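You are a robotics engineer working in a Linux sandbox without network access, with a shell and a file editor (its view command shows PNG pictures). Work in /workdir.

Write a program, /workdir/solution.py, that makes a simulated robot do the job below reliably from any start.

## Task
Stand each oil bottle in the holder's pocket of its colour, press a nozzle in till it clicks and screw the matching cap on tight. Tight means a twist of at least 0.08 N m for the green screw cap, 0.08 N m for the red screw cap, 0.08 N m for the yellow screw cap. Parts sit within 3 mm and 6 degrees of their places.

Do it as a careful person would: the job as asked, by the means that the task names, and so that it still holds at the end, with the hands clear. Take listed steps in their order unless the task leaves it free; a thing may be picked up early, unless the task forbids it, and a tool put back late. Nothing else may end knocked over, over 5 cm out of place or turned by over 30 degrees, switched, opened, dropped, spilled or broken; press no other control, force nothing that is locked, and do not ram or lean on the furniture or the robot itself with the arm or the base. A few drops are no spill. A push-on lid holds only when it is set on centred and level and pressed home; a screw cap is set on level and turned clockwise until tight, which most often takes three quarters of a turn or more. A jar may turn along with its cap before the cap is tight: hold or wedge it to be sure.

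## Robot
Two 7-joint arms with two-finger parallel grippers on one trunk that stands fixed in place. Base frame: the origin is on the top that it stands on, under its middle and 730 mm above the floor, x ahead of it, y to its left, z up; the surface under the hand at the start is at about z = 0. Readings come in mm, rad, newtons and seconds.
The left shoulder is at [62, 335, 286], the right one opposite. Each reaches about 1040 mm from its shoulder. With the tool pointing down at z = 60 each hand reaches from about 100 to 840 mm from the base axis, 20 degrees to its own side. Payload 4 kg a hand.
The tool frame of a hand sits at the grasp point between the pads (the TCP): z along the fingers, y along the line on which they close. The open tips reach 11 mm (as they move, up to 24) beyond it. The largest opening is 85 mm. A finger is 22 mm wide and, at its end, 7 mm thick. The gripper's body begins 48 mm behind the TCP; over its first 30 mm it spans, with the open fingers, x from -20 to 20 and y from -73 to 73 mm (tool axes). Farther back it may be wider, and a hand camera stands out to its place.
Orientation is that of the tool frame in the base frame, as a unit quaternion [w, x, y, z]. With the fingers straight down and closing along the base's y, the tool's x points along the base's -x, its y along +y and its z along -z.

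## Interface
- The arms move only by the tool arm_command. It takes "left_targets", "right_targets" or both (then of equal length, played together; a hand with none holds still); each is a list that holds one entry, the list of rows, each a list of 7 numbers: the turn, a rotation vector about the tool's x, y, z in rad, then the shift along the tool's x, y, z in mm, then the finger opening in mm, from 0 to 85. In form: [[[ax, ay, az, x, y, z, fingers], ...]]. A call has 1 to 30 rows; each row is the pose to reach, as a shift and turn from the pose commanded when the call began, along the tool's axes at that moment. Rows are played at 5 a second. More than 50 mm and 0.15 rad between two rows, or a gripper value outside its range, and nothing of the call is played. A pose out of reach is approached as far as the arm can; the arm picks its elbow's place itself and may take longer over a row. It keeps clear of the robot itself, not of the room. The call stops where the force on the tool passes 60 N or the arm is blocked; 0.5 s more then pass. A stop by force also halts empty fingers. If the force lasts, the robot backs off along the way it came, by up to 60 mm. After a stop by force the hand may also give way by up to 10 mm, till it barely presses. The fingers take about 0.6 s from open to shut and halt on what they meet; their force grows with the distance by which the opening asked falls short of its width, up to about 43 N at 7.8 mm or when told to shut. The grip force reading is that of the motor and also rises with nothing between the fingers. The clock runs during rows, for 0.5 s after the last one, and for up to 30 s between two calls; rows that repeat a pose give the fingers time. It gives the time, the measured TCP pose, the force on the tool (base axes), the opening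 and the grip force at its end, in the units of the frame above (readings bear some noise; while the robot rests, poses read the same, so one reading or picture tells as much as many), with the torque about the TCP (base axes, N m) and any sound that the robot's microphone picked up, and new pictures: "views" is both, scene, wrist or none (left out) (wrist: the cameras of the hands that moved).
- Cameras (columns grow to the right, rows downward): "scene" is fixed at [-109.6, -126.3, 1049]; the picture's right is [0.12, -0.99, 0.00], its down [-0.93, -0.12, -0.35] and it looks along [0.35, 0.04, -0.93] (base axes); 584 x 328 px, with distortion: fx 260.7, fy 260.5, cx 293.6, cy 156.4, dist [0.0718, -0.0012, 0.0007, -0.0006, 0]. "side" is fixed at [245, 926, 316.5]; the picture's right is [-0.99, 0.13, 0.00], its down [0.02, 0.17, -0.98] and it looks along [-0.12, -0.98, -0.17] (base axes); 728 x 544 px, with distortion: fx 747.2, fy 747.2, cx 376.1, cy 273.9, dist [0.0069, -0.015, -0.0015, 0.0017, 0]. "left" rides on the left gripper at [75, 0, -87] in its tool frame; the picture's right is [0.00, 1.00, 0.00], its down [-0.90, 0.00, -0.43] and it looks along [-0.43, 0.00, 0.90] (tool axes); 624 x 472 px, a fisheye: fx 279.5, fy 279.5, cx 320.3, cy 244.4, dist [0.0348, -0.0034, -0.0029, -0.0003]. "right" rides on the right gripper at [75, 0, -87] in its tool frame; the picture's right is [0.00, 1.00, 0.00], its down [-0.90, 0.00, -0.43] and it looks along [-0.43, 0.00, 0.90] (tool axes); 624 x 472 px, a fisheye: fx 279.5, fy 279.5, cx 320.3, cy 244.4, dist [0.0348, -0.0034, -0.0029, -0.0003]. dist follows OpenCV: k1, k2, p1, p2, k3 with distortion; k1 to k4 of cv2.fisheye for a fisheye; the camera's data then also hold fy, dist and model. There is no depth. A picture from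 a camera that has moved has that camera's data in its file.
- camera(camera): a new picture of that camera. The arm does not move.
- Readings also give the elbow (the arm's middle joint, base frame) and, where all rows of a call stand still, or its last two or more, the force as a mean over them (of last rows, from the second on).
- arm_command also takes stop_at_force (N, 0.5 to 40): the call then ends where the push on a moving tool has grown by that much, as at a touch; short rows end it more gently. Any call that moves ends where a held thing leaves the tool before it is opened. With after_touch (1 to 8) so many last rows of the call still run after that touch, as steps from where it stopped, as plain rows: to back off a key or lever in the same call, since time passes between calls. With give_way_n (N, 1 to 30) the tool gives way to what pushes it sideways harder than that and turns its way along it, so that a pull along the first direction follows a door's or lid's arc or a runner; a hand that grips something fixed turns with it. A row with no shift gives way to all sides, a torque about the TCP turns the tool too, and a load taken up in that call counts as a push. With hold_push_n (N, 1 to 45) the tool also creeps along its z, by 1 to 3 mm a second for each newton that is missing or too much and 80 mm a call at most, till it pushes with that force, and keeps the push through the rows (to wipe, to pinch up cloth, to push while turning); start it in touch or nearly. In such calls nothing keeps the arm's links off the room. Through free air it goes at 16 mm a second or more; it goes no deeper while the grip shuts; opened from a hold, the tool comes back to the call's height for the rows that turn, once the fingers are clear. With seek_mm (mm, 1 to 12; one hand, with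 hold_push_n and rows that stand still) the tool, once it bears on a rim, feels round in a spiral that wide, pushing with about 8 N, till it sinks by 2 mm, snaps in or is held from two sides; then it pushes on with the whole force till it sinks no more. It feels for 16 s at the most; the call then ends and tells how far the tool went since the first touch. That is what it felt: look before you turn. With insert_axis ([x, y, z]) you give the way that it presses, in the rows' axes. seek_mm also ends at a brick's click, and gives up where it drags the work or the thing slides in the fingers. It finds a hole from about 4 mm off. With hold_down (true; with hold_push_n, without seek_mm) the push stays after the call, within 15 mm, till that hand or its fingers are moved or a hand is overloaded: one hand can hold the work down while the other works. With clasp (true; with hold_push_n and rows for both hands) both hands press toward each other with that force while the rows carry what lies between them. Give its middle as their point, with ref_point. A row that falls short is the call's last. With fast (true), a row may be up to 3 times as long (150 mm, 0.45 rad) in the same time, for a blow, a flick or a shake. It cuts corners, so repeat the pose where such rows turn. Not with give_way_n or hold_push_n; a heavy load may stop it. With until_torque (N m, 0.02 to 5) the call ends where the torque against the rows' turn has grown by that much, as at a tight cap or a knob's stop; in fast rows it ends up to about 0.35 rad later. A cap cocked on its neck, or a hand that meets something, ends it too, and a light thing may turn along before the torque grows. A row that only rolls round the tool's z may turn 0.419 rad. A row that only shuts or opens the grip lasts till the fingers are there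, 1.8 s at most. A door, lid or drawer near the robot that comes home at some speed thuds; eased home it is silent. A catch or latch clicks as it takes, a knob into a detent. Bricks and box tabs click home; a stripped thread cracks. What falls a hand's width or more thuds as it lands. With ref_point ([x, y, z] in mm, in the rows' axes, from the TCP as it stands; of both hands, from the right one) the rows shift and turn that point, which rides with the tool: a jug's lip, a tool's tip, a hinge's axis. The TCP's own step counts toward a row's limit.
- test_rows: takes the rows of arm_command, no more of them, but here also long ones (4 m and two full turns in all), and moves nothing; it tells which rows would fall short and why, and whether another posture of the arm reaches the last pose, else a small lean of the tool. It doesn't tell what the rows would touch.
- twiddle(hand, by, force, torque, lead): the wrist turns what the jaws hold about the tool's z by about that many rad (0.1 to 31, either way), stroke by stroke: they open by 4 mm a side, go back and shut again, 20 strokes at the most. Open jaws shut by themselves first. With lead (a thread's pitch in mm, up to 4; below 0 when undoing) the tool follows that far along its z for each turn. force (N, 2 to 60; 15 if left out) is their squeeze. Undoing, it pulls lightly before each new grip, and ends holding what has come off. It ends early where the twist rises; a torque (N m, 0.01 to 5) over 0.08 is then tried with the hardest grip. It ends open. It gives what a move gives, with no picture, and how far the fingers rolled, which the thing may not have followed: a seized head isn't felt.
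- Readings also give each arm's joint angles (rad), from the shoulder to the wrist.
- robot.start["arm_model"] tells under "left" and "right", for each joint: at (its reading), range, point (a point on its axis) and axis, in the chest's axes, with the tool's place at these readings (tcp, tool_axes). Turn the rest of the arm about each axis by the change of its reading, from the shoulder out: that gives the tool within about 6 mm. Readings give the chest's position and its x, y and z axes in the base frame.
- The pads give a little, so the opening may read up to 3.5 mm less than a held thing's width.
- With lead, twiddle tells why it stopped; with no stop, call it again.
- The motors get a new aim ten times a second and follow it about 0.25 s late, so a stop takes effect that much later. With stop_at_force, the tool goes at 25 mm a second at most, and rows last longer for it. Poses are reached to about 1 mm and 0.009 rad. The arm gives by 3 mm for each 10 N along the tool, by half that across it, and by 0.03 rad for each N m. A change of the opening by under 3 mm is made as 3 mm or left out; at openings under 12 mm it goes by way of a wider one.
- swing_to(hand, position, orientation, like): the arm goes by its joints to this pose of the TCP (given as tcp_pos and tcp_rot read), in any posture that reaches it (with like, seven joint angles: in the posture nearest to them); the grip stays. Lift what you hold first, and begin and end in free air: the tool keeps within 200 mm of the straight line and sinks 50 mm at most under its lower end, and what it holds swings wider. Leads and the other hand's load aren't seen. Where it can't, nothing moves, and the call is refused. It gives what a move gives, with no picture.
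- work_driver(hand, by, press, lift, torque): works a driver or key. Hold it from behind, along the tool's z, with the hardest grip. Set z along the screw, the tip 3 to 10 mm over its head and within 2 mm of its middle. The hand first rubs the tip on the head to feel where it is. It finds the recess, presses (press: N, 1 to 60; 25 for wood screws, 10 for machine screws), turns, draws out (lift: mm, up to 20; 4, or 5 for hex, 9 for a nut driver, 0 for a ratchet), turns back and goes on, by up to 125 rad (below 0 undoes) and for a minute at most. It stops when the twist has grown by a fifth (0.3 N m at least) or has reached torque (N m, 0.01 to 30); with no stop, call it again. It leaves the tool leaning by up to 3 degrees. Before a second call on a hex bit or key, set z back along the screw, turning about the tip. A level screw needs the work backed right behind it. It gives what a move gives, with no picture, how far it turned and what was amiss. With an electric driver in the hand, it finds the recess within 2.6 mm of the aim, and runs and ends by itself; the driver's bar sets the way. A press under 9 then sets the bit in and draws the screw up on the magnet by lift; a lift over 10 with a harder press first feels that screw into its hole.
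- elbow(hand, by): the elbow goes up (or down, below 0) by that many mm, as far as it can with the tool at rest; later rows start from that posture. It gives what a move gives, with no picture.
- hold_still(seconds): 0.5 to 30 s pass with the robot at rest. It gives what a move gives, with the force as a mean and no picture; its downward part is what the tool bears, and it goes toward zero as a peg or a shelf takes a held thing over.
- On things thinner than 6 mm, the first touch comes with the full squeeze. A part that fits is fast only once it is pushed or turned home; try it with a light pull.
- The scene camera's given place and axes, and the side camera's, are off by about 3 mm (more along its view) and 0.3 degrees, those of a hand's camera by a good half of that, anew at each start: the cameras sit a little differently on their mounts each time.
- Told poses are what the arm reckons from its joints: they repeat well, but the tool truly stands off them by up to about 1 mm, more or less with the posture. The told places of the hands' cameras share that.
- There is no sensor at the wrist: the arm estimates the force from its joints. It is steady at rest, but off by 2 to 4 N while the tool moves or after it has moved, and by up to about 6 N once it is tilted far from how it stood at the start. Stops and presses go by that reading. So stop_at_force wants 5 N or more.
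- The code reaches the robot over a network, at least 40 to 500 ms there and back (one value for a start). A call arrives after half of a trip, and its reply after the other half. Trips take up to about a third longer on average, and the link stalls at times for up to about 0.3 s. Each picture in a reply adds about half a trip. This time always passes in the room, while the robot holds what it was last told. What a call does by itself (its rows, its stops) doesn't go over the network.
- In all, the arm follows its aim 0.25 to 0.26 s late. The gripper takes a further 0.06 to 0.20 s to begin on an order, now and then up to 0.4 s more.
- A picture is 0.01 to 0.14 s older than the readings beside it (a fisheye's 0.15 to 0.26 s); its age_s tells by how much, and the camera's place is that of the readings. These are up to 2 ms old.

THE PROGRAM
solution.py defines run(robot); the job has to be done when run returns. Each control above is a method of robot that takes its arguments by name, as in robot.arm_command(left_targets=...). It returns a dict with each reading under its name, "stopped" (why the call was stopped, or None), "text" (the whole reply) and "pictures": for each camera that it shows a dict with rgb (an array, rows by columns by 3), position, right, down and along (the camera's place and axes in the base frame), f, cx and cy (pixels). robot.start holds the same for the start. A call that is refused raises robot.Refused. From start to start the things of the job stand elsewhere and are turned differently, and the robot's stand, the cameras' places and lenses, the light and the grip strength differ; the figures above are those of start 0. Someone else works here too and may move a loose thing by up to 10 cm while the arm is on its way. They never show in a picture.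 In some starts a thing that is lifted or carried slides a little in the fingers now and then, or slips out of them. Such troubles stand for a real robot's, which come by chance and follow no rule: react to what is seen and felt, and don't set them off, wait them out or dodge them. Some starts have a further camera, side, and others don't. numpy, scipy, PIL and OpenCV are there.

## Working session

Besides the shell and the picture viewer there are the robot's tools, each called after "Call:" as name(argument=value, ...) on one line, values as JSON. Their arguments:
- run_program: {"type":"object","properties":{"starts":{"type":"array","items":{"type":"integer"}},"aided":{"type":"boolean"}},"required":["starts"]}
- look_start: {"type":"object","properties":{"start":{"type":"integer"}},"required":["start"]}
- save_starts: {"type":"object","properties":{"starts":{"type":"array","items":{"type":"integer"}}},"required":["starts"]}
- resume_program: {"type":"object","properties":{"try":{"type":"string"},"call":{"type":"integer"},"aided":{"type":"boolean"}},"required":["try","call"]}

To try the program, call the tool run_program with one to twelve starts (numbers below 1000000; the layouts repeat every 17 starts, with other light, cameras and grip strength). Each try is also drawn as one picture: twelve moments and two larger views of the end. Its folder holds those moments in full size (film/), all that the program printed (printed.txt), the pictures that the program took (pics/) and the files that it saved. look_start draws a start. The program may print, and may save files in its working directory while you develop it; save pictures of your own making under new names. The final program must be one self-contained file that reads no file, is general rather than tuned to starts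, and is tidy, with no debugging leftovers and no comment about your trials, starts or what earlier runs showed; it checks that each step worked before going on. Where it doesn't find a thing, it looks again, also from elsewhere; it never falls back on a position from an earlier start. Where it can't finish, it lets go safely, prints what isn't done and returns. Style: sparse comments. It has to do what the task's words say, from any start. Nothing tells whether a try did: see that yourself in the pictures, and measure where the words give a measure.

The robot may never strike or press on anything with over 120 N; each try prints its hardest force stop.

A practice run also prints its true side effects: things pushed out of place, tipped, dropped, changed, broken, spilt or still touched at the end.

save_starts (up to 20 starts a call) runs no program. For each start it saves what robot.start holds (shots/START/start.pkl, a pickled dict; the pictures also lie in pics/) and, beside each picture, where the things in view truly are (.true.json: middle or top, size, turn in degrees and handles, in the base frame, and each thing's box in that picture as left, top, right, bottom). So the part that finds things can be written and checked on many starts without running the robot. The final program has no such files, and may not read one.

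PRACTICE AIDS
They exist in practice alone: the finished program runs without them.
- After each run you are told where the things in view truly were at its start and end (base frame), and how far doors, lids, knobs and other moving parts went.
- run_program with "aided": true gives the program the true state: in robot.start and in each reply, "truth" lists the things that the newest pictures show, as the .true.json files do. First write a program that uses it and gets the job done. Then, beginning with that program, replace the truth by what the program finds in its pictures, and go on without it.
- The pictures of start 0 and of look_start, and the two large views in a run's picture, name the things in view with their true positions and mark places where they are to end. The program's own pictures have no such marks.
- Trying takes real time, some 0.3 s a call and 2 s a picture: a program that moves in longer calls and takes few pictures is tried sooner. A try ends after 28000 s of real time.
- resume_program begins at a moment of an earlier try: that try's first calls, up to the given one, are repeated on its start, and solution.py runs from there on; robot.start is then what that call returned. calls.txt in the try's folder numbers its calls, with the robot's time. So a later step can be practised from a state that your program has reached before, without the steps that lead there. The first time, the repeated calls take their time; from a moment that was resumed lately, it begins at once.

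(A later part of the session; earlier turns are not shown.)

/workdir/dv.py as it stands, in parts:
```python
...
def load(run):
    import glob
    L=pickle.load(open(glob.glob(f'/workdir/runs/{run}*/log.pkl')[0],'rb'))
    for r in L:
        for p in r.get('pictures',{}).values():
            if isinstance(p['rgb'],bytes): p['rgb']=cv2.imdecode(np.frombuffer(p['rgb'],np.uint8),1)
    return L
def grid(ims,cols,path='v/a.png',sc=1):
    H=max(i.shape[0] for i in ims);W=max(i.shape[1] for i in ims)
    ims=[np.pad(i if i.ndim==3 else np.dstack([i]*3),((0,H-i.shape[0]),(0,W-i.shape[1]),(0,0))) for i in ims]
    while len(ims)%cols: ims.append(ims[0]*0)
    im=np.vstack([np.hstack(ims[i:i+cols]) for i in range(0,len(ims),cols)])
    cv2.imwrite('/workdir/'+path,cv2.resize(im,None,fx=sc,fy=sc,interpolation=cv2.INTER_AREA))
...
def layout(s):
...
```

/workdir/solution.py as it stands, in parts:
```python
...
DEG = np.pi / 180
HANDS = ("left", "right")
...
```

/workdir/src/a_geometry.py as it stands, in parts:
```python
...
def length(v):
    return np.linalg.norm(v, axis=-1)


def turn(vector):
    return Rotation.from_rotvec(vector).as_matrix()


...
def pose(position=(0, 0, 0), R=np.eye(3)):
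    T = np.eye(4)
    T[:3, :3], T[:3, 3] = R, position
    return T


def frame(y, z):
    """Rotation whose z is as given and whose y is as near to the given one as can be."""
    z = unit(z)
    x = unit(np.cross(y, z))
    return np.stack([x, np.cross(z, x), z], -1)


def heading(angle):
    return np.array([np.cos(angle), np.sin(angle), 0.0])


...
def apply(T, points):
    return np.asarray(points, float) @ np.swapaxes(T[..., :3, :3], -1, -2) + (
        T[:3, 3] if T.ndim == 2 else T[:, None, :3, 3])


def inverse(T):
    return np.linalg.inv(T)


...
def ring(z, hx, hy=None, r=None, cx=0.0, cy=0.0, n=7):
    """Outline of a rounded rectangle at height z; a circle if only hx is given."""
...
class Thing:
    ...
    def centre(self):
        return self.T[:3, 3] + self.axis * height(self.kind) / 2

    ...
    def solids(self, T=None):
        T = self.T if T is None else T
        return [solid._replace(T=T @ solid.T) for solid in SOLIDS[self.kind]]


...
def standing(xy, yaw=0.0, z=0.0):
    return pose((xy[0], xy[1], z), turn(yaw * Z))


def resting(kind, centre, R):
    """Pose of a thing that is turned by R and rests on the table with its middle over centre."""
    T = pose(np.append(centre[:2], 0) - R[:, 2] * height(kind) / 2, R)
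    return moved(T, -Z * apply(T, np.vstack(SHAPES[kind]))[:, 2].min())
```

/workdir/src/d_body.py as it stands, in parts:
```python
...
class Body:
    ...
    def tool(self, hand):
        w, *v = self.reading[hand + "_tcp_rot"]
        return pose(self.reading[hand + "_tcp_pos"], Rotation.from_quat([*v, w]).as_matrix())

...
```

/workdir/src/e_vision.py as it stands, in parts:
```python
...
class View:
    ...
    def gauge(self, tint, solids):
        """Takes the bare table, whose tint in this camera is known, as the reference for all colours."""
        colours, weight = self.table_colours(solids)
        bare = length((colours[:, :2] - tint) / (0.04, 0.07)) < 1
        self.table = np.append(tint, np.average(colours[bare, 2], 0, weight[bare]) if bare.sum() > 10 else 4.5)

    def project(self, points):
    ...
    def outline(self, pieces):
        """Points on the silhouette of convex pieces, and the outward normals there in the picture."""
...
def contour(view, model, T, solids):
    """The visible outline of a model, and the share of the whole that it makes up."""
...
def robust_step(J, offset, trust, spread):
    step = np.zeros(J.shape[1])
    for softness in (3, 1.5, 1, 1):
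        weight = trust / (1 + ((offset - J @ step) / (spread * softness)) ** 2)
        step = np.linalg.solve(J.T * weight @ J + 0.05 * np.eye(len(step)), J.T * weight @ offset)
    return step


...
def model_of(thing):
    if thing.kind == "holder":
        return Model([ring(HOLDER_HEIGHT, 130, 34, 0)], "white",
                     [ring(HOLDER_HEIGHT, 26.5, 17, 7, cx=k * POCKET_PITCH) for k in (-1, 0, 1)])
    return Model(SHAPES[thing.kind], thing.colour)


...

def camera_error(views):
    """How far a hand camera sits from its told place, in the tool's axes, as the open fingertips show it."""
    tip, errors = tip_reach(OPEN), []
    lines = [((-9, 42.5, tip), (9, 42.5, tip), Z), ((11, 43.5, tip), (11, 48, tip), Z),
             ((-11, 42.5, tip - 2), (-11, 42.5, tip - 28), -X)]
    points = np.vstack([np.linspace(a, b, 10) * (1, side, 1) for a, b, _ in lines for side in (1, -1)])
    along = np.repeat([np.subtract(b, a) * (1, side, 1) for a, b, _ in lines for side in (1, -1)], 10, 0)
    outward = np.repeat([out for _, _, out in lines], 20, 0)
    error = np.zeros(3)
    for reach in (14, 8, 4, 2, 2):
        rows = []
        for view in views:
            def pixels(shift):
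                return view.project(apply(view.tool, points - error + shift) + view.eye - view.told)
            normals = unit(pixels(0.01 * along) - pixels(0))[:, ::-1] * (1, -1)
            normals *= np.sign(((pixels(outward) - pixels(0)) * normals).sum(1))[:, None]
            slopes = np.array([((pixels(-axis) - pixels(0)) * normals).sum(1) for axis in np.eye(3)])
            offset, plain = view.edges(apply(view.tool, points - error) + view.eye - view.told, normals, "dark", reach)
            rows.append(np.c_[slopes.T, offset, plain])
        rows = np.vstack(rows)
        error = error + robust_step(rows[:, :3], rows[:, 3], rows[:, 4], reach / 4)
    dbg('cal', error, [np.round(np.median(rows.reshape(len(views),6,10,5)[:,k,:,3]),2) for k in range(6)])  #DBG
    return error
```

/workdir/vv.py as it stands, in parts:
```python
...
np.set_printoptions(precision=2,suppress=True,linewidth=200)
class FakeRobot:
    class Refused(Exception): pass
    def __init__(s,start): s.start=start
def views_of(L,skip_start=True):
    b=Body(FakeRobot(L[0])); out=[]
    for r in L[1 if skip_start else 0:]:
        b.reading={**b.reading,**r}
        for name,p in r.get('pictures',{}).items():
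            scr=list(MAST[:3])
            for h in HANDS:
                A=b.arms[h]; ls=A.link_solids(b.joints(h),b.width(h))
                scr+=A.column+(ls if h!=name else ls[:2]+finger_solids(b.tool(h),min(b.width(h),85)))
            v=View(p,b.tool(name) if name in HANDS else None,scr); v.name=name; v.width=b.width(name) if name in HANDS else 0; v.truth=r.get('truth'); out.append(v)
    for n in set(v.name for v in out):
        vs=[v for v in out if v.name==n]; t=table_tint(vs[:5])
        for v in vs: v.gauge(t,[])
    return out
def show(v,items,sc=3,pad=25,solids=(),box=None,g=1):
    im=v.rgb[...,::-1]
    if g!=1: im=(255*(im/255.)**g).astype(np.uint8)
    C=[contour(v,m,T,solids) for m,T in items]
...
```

View /workdir/v/a.png

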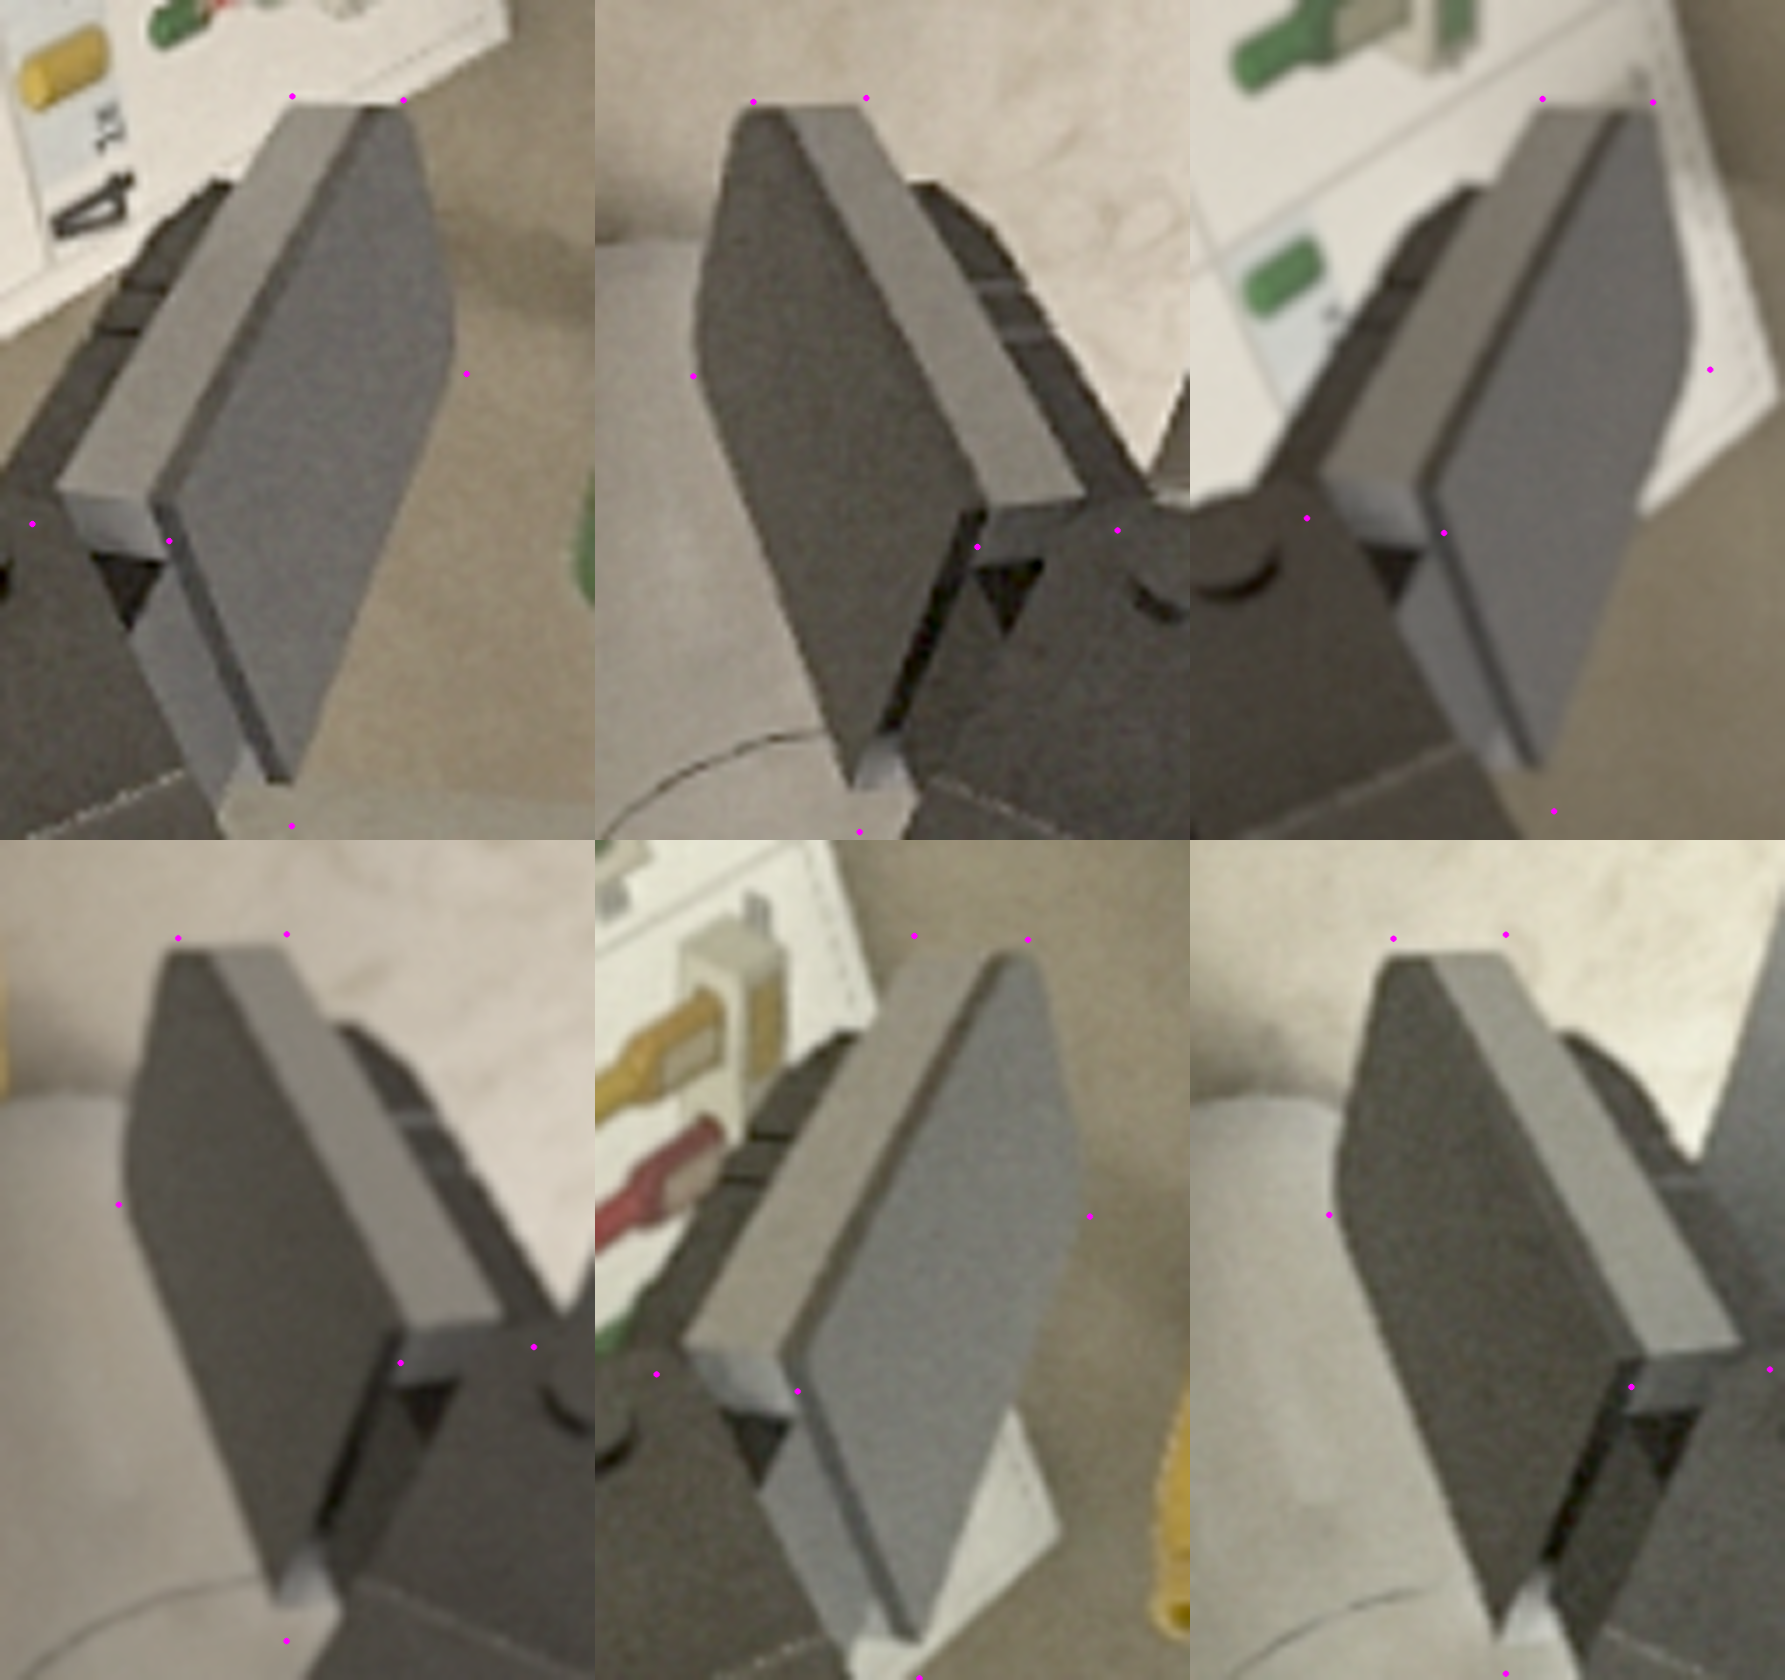

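```bash
cd /workdir && cat > t_cal3.py <<'EOF'
exec(open('/workdir/vv.py').read())
from scipy.optimize import minimize
sets=[]
for s in dv.SURVEYS:
    V=views_of(dv.load(f'007_start{s}'))
    for h in HANDS: sets.append([v for v in V if v.name==h])
for s in range(17):
    V=views_of([dv.pickle.load(open(f'shots/{s}/start.pkl','rb'))],False)
    sets+=[[v] for v in V if v.name in HANDS]
def slope(v):
    g=cv2.GaussianBlur(np.sqrt(v.rgb.astype(np.float32)),(0,0),0.9)
    return np.minimum(length(np.concatenate([cv2.Sobel(g,-1,1,0),cv2.Sobel(g,-1,0,1)],-1)),1e3)
G=[np.sqrt(np.median([slope(v) for v in vs],0)) for vs in sets]
tip=11.0
Ls=np.array([[(11,49.2,tip-3),(11,49.2,tip-32)],[(-11,42.5,tip-5),(-11,42.5,tip-31)],[(-7,42.5,tip),(7,42.5,tip)],[(11,44,tip-.6),(11,48,tip-.6)],[(11,44,tip-3),(11,44,tip-32)]],float)
D=np.array([Y,X,Z,Z,Y]); N=[20,24,20,6,12]
def pts(Ls,k=None):
    return np.vstack([np.linspace(*Ls[i],N[i])*(1,sd,1) for i in (range(len(Ls)) if k is None else [k]) for sd in (1,-1)])
def sc(i,P,e):
    v=sets[i][0]; uv=v.project(apply(v.tool,P-e[...,None,:])); return map_coordinates(G[i],uv.reshape(-1,2).T[::-1],order=1).reshape(uv.shape[:-1]).mean(-1)
def cal(i,P,e0=None):
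    e=np.zeros(3) if e0 is None else e0
    for st,n in ((0.6,11),(0.2,4),(0.06,4))[(e0 is not None):]:
        g=e+st*np.array(list(itertools.product(range(-n,n+1),range(-n*2//3,n*2//3+1),range(-n,n+1)))); e=g[np.argmax(sc(i,P,g))]
    return e
E=[None]*len(sets)
for it in range(5):
    P=pts(Ls[:3] if it==0 else Ls)
    E=np.array([cal(i,P,None if it in(0,3) else E[i]) for i in range(len(sets))])
    m=E.mean(0); print('mean',m,E[:22].mean(0),'std',E.std(0))
    for k in range(len(Ls)):
        best=None
        for a in np.arange(-1,1.01,.1):
            for b in np.arange(-.6,.61,.15):
                L2=Ls.copy(); L2[k,0]+=D[k]*(a+b); L2[k,1]+=D[k]*(a-b); P=pts(L2,k)
                v=sum(sc(i,P,E[i]) for i in range(0,22))
                if best is None or v>best[0]: best=(v,L2)
        Ls=best[1]
print(Ls.reshape(-1,6)); print(E.T)
dv.pickle.dump((Ls,E),open('v/cal.pkl','wb'))
EOF
time python3 t_cal3.py
```

```text
mean [-0.23 -0.26  0.49] [ 0.21 -0.46  0.24] std [1.27 0.94 1.81]
mean [-0.13 -0.26  0.96] [ 0.29 -0.46  0.71] std [1.27 0.94 1.8 ]
mean [-0.11 -0.27  1.01] [ 0.33 -0.47  0.77] std [1.26 0.94 1.78]
mean [-0.12 -0.27  1.07] [ 0.32 -0.46  0.82] std [1.27 0.94 1.78]
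mean [-0.12 -0.27  1.18] [ 0.32 -0.47  0.93] std [1.27 0.94 1.79]
[[ 11.    49.2    8.    11.    49.2  -21.  ]
 [-10.7   42.5    6.   -10.7   42.5  -20.  ]
 [ -7.    42.5   11.8    7.    42.5   11.8 ]
 [ 11.    44.     8.05  11.    48.     8.95]
 [ 11.    44.     8.    11.    44.   -21.  ]]
[[ 0.   -0.94  0.4  -0.86  1.26  0.   -1.2  -0.34  1.52  0.54  1.86  1.66  1.8  -1.4   1.8  -1.66  1.4  -0.86 -0.34  0.74  1.    0.6  -2.34 -0.8  -1.6  -0.94  0.14  2.14 -0.74  1.4  -2.2   0.06
   0.   -0.4  -2.2  -0.4  -1.4   0.94 -0.34 -0.86  1.4  -1.6  -1.26 -2.46 -0.6  -0.26 -1.6   1.28 -2.14 -0.14  1.54  0.14 -0.4   0.86 -1.06  2.34]
 [ 0.94  0.34 -0.72 -1.14  0.2  -0.68 -1.14 -0.74  0.14 -0.46 -0.46 -0.46 -1.46 -1.86 -0.34 -0.94  0.12 -0.34 -1.14  0.6  -0.4  -0.46 -0.8  -0.14 -1.66 -0.92  1.2  -1.66  0.46  0.4   0.8  -0.06
   1.34  0.06 -0.88  0.6   0.72  0.86  1.14 -0.46 -1.12  1.54  0.   -0.14 -0.26  1.26  0.94  0.08 -1.46 -2.6  -0.66 -2.34 -1.46 -0.72  0.6   0.4 ]
 [ 2.34 -2.68  0.28  1.38 -0.28 -0.86  4.98  2.72  1.26 -0.54  2.1   0.88 -0.32  1.66  1.12  1.06  1.4   0.48  4.34  0.66  0.06 -1.62  1.54  0.18  2.18  3.26  1.38  3.12 -1.02 -1.14  2.52  1.02
   1.14  2.78  1.86  1.92  2.26 -0.82 -2.46  1.74 -3.08  5.02  3.34  3.6   0.86  2.12  1.74  1.92  0.32 -1.18  1.66  2.52  2.52  3.    1.52 -1.74]]
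real	0m35.910s
user	0m32.954s
sys	0m2.575s
```

```bash
cd /workdir && python3 - <<'EOF'
p='/workdir/src/e_vision.py'; s=open(p).read()
a=s.index("def camera_error(")
s=s[:a]+'''def camera_error(views):
    """How far a hand camera sits from its told place, in the tool's axes, as the open finger pads show it."""
    lines = [((11, 49.2, 7), (11, 49.2, -22), 20), ((11, 44, 7), (11, 44, -22), 12), ((-7, 42.5, 10.9), (7, 42.5, 10.9), 20),
             ((-10.7, 42.5, 5), (-10.7, 42.5, -21), 24), ((11, 44, 7.2), (11, 48, 8), 6)]
    points = np.vstack([np.linspace(*line) * (1, side, 1) for line in lines for side in (1, -1)])
    smooth = [cv2.GaussianBlur(np.sqrt(view.rgb.astype(np.float32)), (0, 0), 0.9) for view in views]
    edges = np.sqrt(np.median([length(np.dstack([cv2.Sobel(s, -1, 1, 0), cv2.Sobel(s, -1, 0, 1)])) for s in smooth], 0))
    view, error = views[0], np.zeros(3)
    for step, n in ((0.6, 11), (0.2, 4), (0.06, 4)):
        tries = error + step * np.array(list(itertools.product(range(-n, n + 1), repeat=3)))
        pixels = view.project(apply(view.tool, points - tries[:, None]) + view.eye - view.told)
        error = tries[map_coordinates(edges, np.moveaxis(pixels, -1, 0)[::-1], order=1).sum(1).argmax()]
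    return error


'''
open(p,'w').write(s)
p='/workdir/vv.py'; s=open(p).read()
s=s.replace("        for v in vs: v.gauge(t,[])\n","""        for v in vs: v.gauge(t,[])
        if n in HANDS:
            e=camera_error([v for v in vs if v.width>84][:5]); CAL[n]=e
            for v in vs: v.eye=v.told+v.tool[:3,:3]@e
""").replace("class FakeRobot","CAL={}\nclass FakeRobot")
open(p,'w').write(s)
EOF
cat > t_dim.py <<'EOF'
exec(open('/workdir/vv.py').read())
L=dv.load('003_start7'); V=views_of(L,False); print(CAL)
for v in V:
    if v.tool is not None: print(v.name,inverse(v.tool)[:3]@np.r_[v.told,1],v.tool[:3,3],v.tool[:3,2])
dv.grid([v.rgb[...,::-1] for v in V],4,sc=.6)
EOF
python3 t_dim.py
```

```text
Traceback (most recent call last):
  File "/workdir/t_dim.py", line 2, in <module>
    L=dv.load('003_start7'); V=views_of(L,False); print(CAL)
                               ~~~~~~~~^^^^^^^^^
  File "<string>", line 13, in views_of
  File "<string>", line 397, in __init__
  File "<string>", line 290, in __init__
KeyError: 'arm_model'
```

View /workdir/v/a.png

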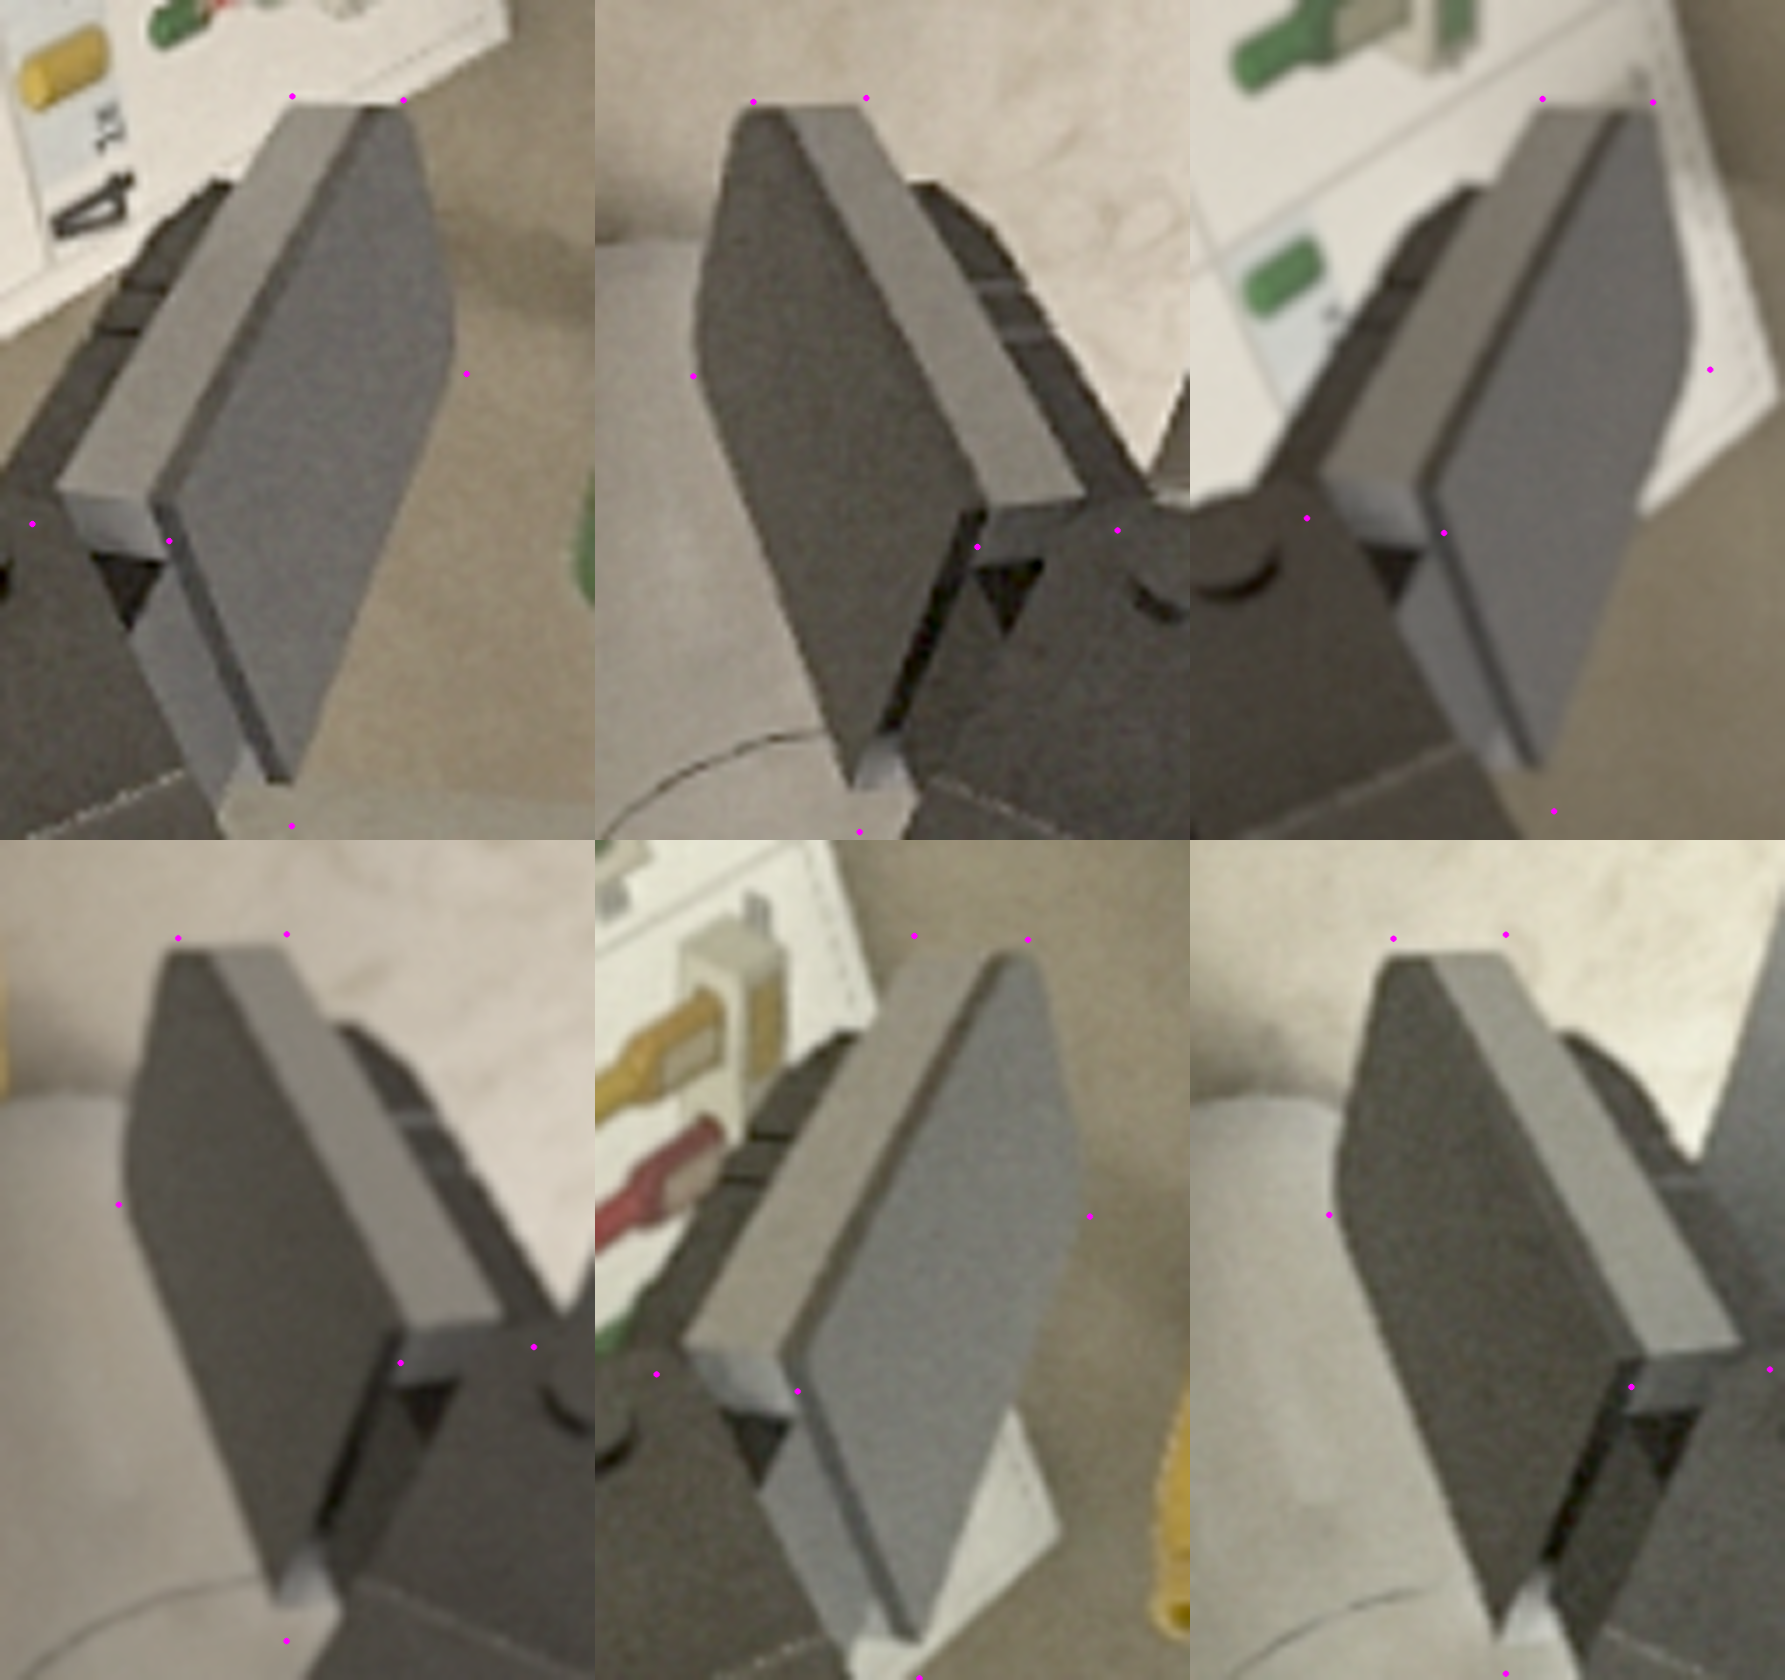

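```bash
cd /workdir && rm v/a.png; cat > t_dim.py <<'EOF'
exec(open('/workdir/vv.py').read())
L=[dv.pickle.load(open('shots/7/start.pkl','rb'))]+dv.load('003_start7'); V=views_of(L,False); print(CAL)
V=[v for v in V if v.tool is not None]
for v in V: print(v.name,inverse(v.tool)[:3]@np.r_[v.told,1],v.tool[:3,3],v.tool[:3,2],v.width)
dv.grid([v.rgb[...,::-1] for v in V],4,sc=.6)
EOF
python3 t_dim.py
```

```text
{'left': array([ 0.94,  0.86, -1.6 ]), 'right': array([-1.34,  0.74,  1.4 ])}
right [ 75.4   0.6 -87.2] [451.9  86.3 280.3] [ 0.  0. -1.] 85.2
left [ 74.33   0.67 -87.45] [435.6 451.5 306. ] [ 0.  0. -1.] 85.2
right [ 75.1   0.5 -87.3] [349.8  85.6 299.8] [ 0.  0. -1.] 85.2
right [ 74.9   0.4 -87.1] [349.6  99.9 159.9] [ 0.  0. -1.] 85.2
right [ 75.3   0.6 -86.9] [230.3  20.5 160.4] [ 0.  0. -1.] 85.2
right [ 75.21   0.48 -87.02] [216.2  24.4  49.8] [ 0.01  0.02 -1.  ] 86.7
right [ 75.29   0.33 -87.13] [200.3  25.6  48.5] [ 0.01  0.01 -1.  ] 85.5
right [ 75.25   0.43 -87.  ] [198.7  -5.1  37.6] [-0.02 -0.03 -1.  ] 29.7
right [ 75.15   0.67 -87.26] [199.4   6.8  45. ] [-0. -0. -1.] 0.0
right [ 75.28   0.58 -87.15] [200.3   6.5  99.6] [ 0.01  0.   -1.  ] 84.9
right [ 75.17   0.35 -87.05] [304.4 -86.2  60.4] [-0. -0. -1.] 84.9
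right [ 75.18   0.   -86.95] [304.7 -84.5 200.6] [-0. -0. -1.] 84.9
right [ 74.92   0.85 -87.35] [289.8 149.6 200.9] [ 0.  0. -1.] 84.9
right [ 75.02   0.72 -87.45] [275.   70.8  99.6] [ 0.  0. -1.] 84.9
right [ 74.9    0.38 -87.3 ] [349.3 215.  159.2] [-0. -0. -1.] 84.9
right [ 74.94   0.31 -87.18] [250.5 100.2 301.1] [ 0.5   0.   -0.87] 84.9
right [ 75.     0.49 -86.84] [249.6  99.4 299.3] [-0.5  -0.   -0.86] 84.9
```

View /workdir/v/a.png

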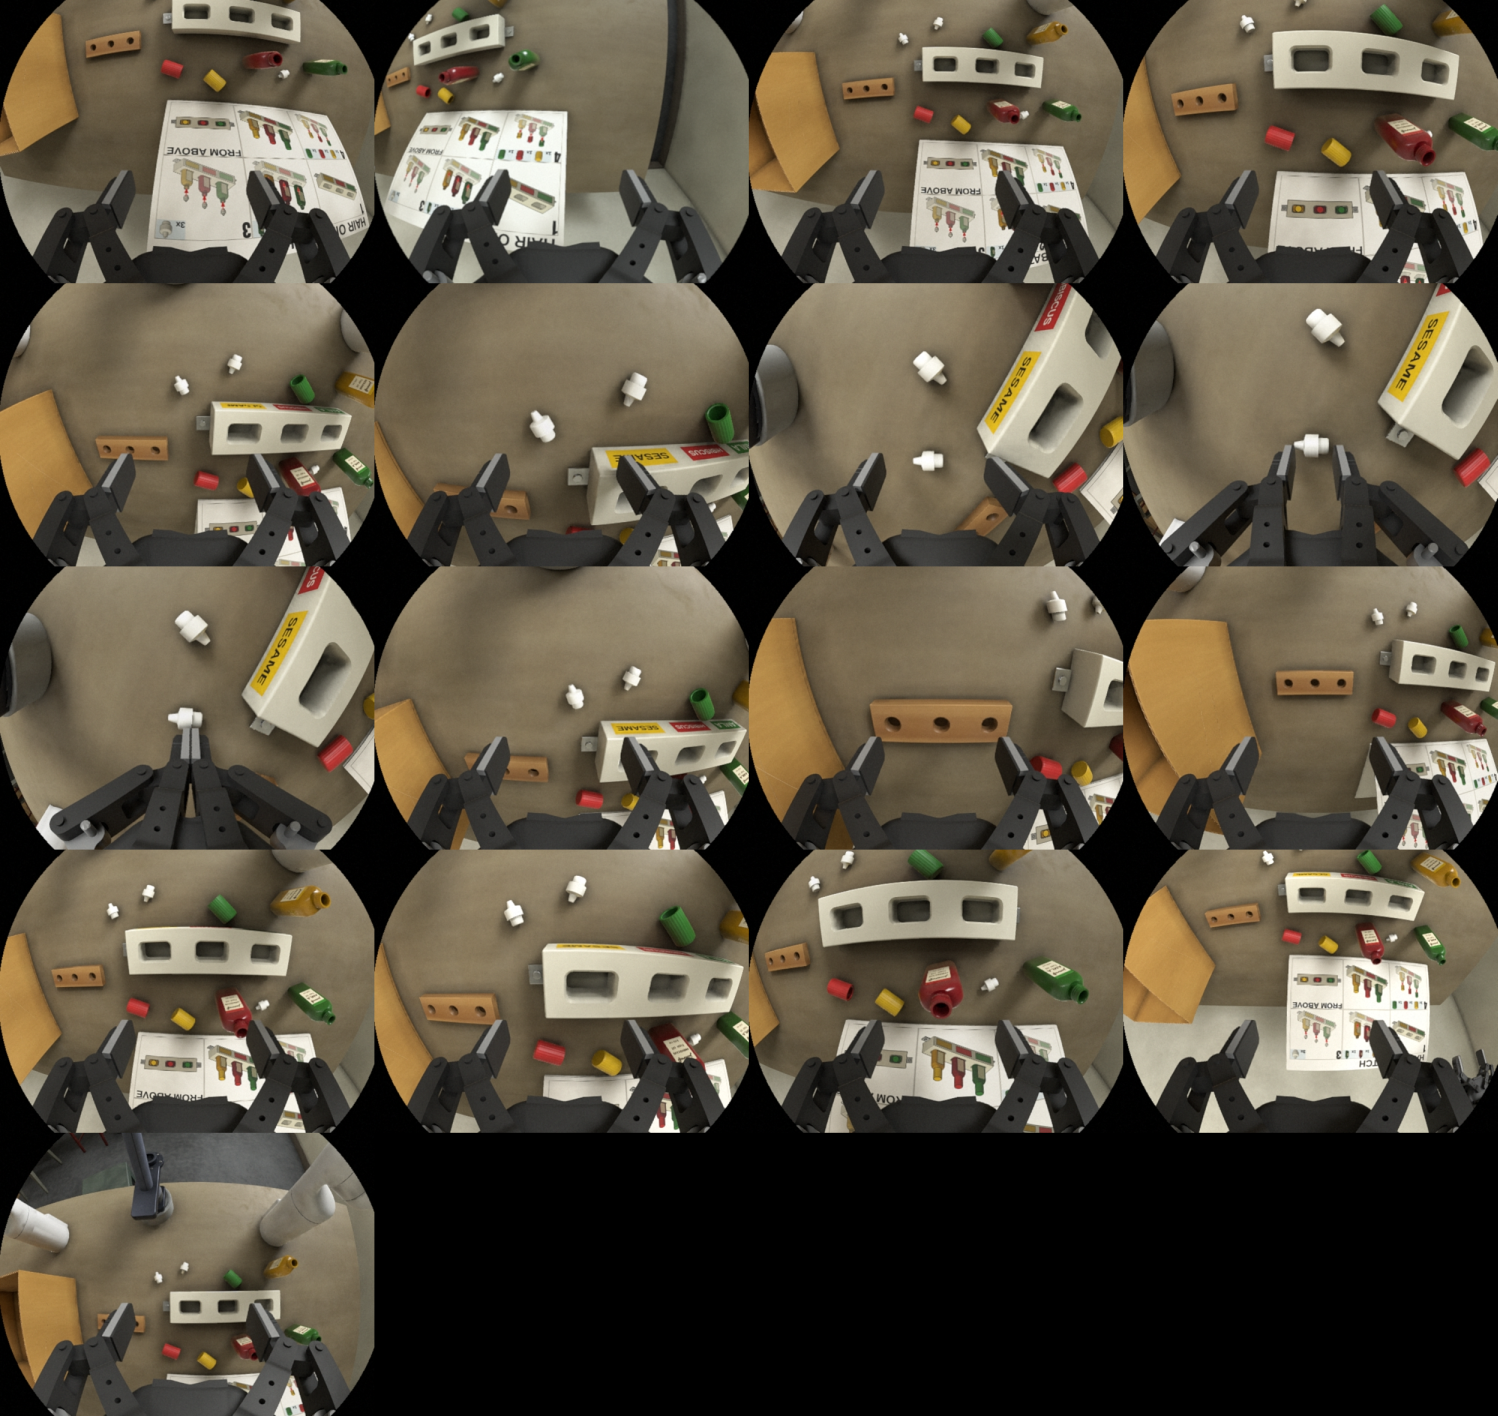

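```bash
cd /workdir && rm v/a.png; cat > t_dim.py <<'EOF'
exec(open('/workdir/vv.py').read())
from scipy.optimize import least_squares
L=[dv.pickle.load(open('shots/7/start.pkl','rb'))]+dv.load('003_start7'); V=views_of(L,False)
V=[v for v in V if v.name=='right']
lay=dv.layout(7); W=[]
def lying(kind,c,yaw): return resting(kind,c,frame(Z,heading(yaw)))
for k,c,p,y in lay:
    t=Thing(k,c,standing(p,y*DEG) if k not in('cap','nozzle') else lying(k,p,y*DEG)); W.append(t)
def others(t): return [s for o in W if o is not t and o.kind not in ('nozzle',) for s in o.solids()]
def shapefit(vs,mk,p0,t,names,free_z=False):
    p=np.array(p0,float); S=others(t)
    for it in range(3):
        f=fit(vs,mk(p),t.T,S,reach=4); t.T=f.T; E=[]
        for v in vs:
            P,N,sh=contour(v,mk(p),t.T,S)
            if sh<.3: continue
            o,pl=v.edges(P,N,mk(p).tone,3); E.append((v,(v.project(P)+N*o[:,None])[pl>.25]))
        def res(x):
            T=pose(t.T[:3,3]+(x[0],x[1],0),turn(x[2]/50*Z)@t.T[:3,:3]); r=[]
            for v,e in E:
                m=mk(x[3:]); parts=[v.outline([apply(T,q) for q in m.pieces])]+[v.outline([apply(T,h)]) for h in m.holes]
                P,N=(np.vstack(a) for a in zip(*parts)); U=v.project(P); k=length(e[:,None]-U).argmin(1); r.append(((e-U[k])*N[k]).sum(1))
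            return np.r_[np.concatenate(r),.3*(x[3:]-p0)]
        x=np.r_[0,0,0,p]
        for _ in range(4):
            r=res(x); J=np.array([(res(x+.15*d)-res(x-.15*d))/.3 for d in np.eye(len(x))]).T; x=x+robust_step(J,-r,np.ones(len(r)),.7)
        p=x[3:]
    print(t,dict(zip(names.split(),p.round(1).tolist())),'rms',np.median(abs(r)).round(2),f.score.round(2),t.centre); return mk(p)
ims=[]
t=next(t for t in W if t.kind=='holder')
m=shapefit([V[i] for i in (1,2,3,11,12,13)],lambda p:Model([ring(p[0],p[1],p[2],0)],'white',[ring(p[0],p[3],p[4],p[5],cx=k*p[6]) for k in(-1,0,1)]),[41,130,34,26.5,17,7,85],t,'h hx hy px py r pitch')
ims.append(show(V[12],[(m,t.T)],2,10,others(t)))
for t in W:
    if t.kind=='bottle':
        mk=lambda p:Model([np.vstack([ring(0,p[0],p[1],p[2]),ring(p[3],p[0],p[1],p[2]),ring(p[4],p[5],p[6],p[2]+1),ring(p[7],p[8])]),np.vstack([ring(p[7],p[9]),ring(p[10],p[9])])],t.colour)
        m=shapefit([V[i] for i in (0,1,2,3,11,13,14)],mk,[23,14,7,88,95,20.5,13.3,102,11.5,10.3,118],t,'hx hy r z1 z2 hx2 hy2 z3 r3 rn h')
        ims.append(show(V[13 if t.colour!='yellow' else 11],[(m,t.T)],4,10,others(t),g=.7))
    if t.kind=='cap':
        vs=[V[i] for i in (2,3,4,8,10,11,12,13)]
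        t.T=max((fit(vs,model_of(t),lying('cap',t.centre,a*45*DEG),others(t)) for a in range(4)),key=lambda f:f.score).T
        m=shapefit(vs,lambda p:Model([np.vstack([ring(0,p[0]),ring(p[1],p[0])])],t.colour),[14,39],t,'r h')
        ims.append(show(V[12],[(m,t.T)],6,8,others(t)))
    if t.kind=='nozzle' and abs(t.centre[1]-81)<5:
        vs=[V[i] for i in (3,4,5,6,7,8,12)]
        t.T=max((fit(vs,model_of(t),lying('nozzle',t.centre,a*45*DEG),others(t)) for a in range(8)),key=lambda f:f.score).T
        mk=lambda p:Model([np.vstack([ring(0,p[0]),ring(1.2,p[1]),ring(p[2],p[1])]),np.vstack([ring(p[2],p[3]),ring(p[4],p[3])]),np.vstack([ring(p[4],p[5]),ring(p[7],p[6])])],'white')
        m=shapefit(vs,mk,[5.6,6.4,8,9,19,4,2.3,27],t,'r0 r1 z1 rc z2 rs rt h')
        ims+=[show(V[i],[(m,t.T)],6,8,others(t)) for i in (4,6)]
dv.grid(ims,3)
EOF
time python3 t_dim.py
```

```text
white holder {'h': 41.1, 'hx': 129.7, 'hy': 35.1, 'px': 24.8, 'py': 15.3, 'r': 7.5, 'pitch': 84.8} rms 0.6 0.79 [259.97 180.31  20.5 ]
green bottle {'hx': 22.2, 'hy': 12.8, 'r': 8.0, 'z1': 84.5, 'z2': 93.7, 'hx2': 20.0, 'hy2': 12.2, 'z3': 101.8, 'r3': 11.5, 'rn': 9.1, 'h': 116.2} rms 0.37 0.74 [338.12 370.08  59.  ]
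red bottle {'hx': 21.8, 'hy': 13.1, 'r': 7.6, 'z1': 87.0, 'z2': 94.3, 'hx2': 19.3, 'hy2': 13.1, 'z3': 103.7, 'r3': 11.6, 'rn': 9.3, 'h': 117.4} rms 0.61 0.63 [349.3 216.1  59. ]
yellow bottle {'hx': 16.8, 'hy': 12.6, 'r': 0.1, 'z1': 86.8, 'z2': 95.9, 'hx2': 15.1, 'hy2': 11.7, 'z3': 101.4, 'r3': 11.7, 'rn': 9.7, 'h': 113.9} rms 0.51 0.57 [172.96 305.65  59.  ]
green cap {'r': 14.1, 'h': 37.9} rms 0.53 0.69 [196.04 197.23  14.  ]
white nozzle {'r0': 5.0, 'r1': 6.3, 'z1': 8.1, 'rc': 9.0, 'z2': 18.0, 'rs': 4.7, 'rt': 2.6, 'h': 27.1} rms 0.29 0.89 [168.08  80.48   9.  ]
red cap {'r': 14.2, 'h': 38.2} rms 0.29 0.87 [371.76  47.11  14.  ]
yellow cap {'r': 14.3, 'h': 38.1} rms 0.28 0.89 [396.05 133.4   14.  ]
real	0m35.014s
user	0m34.476s
sys	0m0.344s
```

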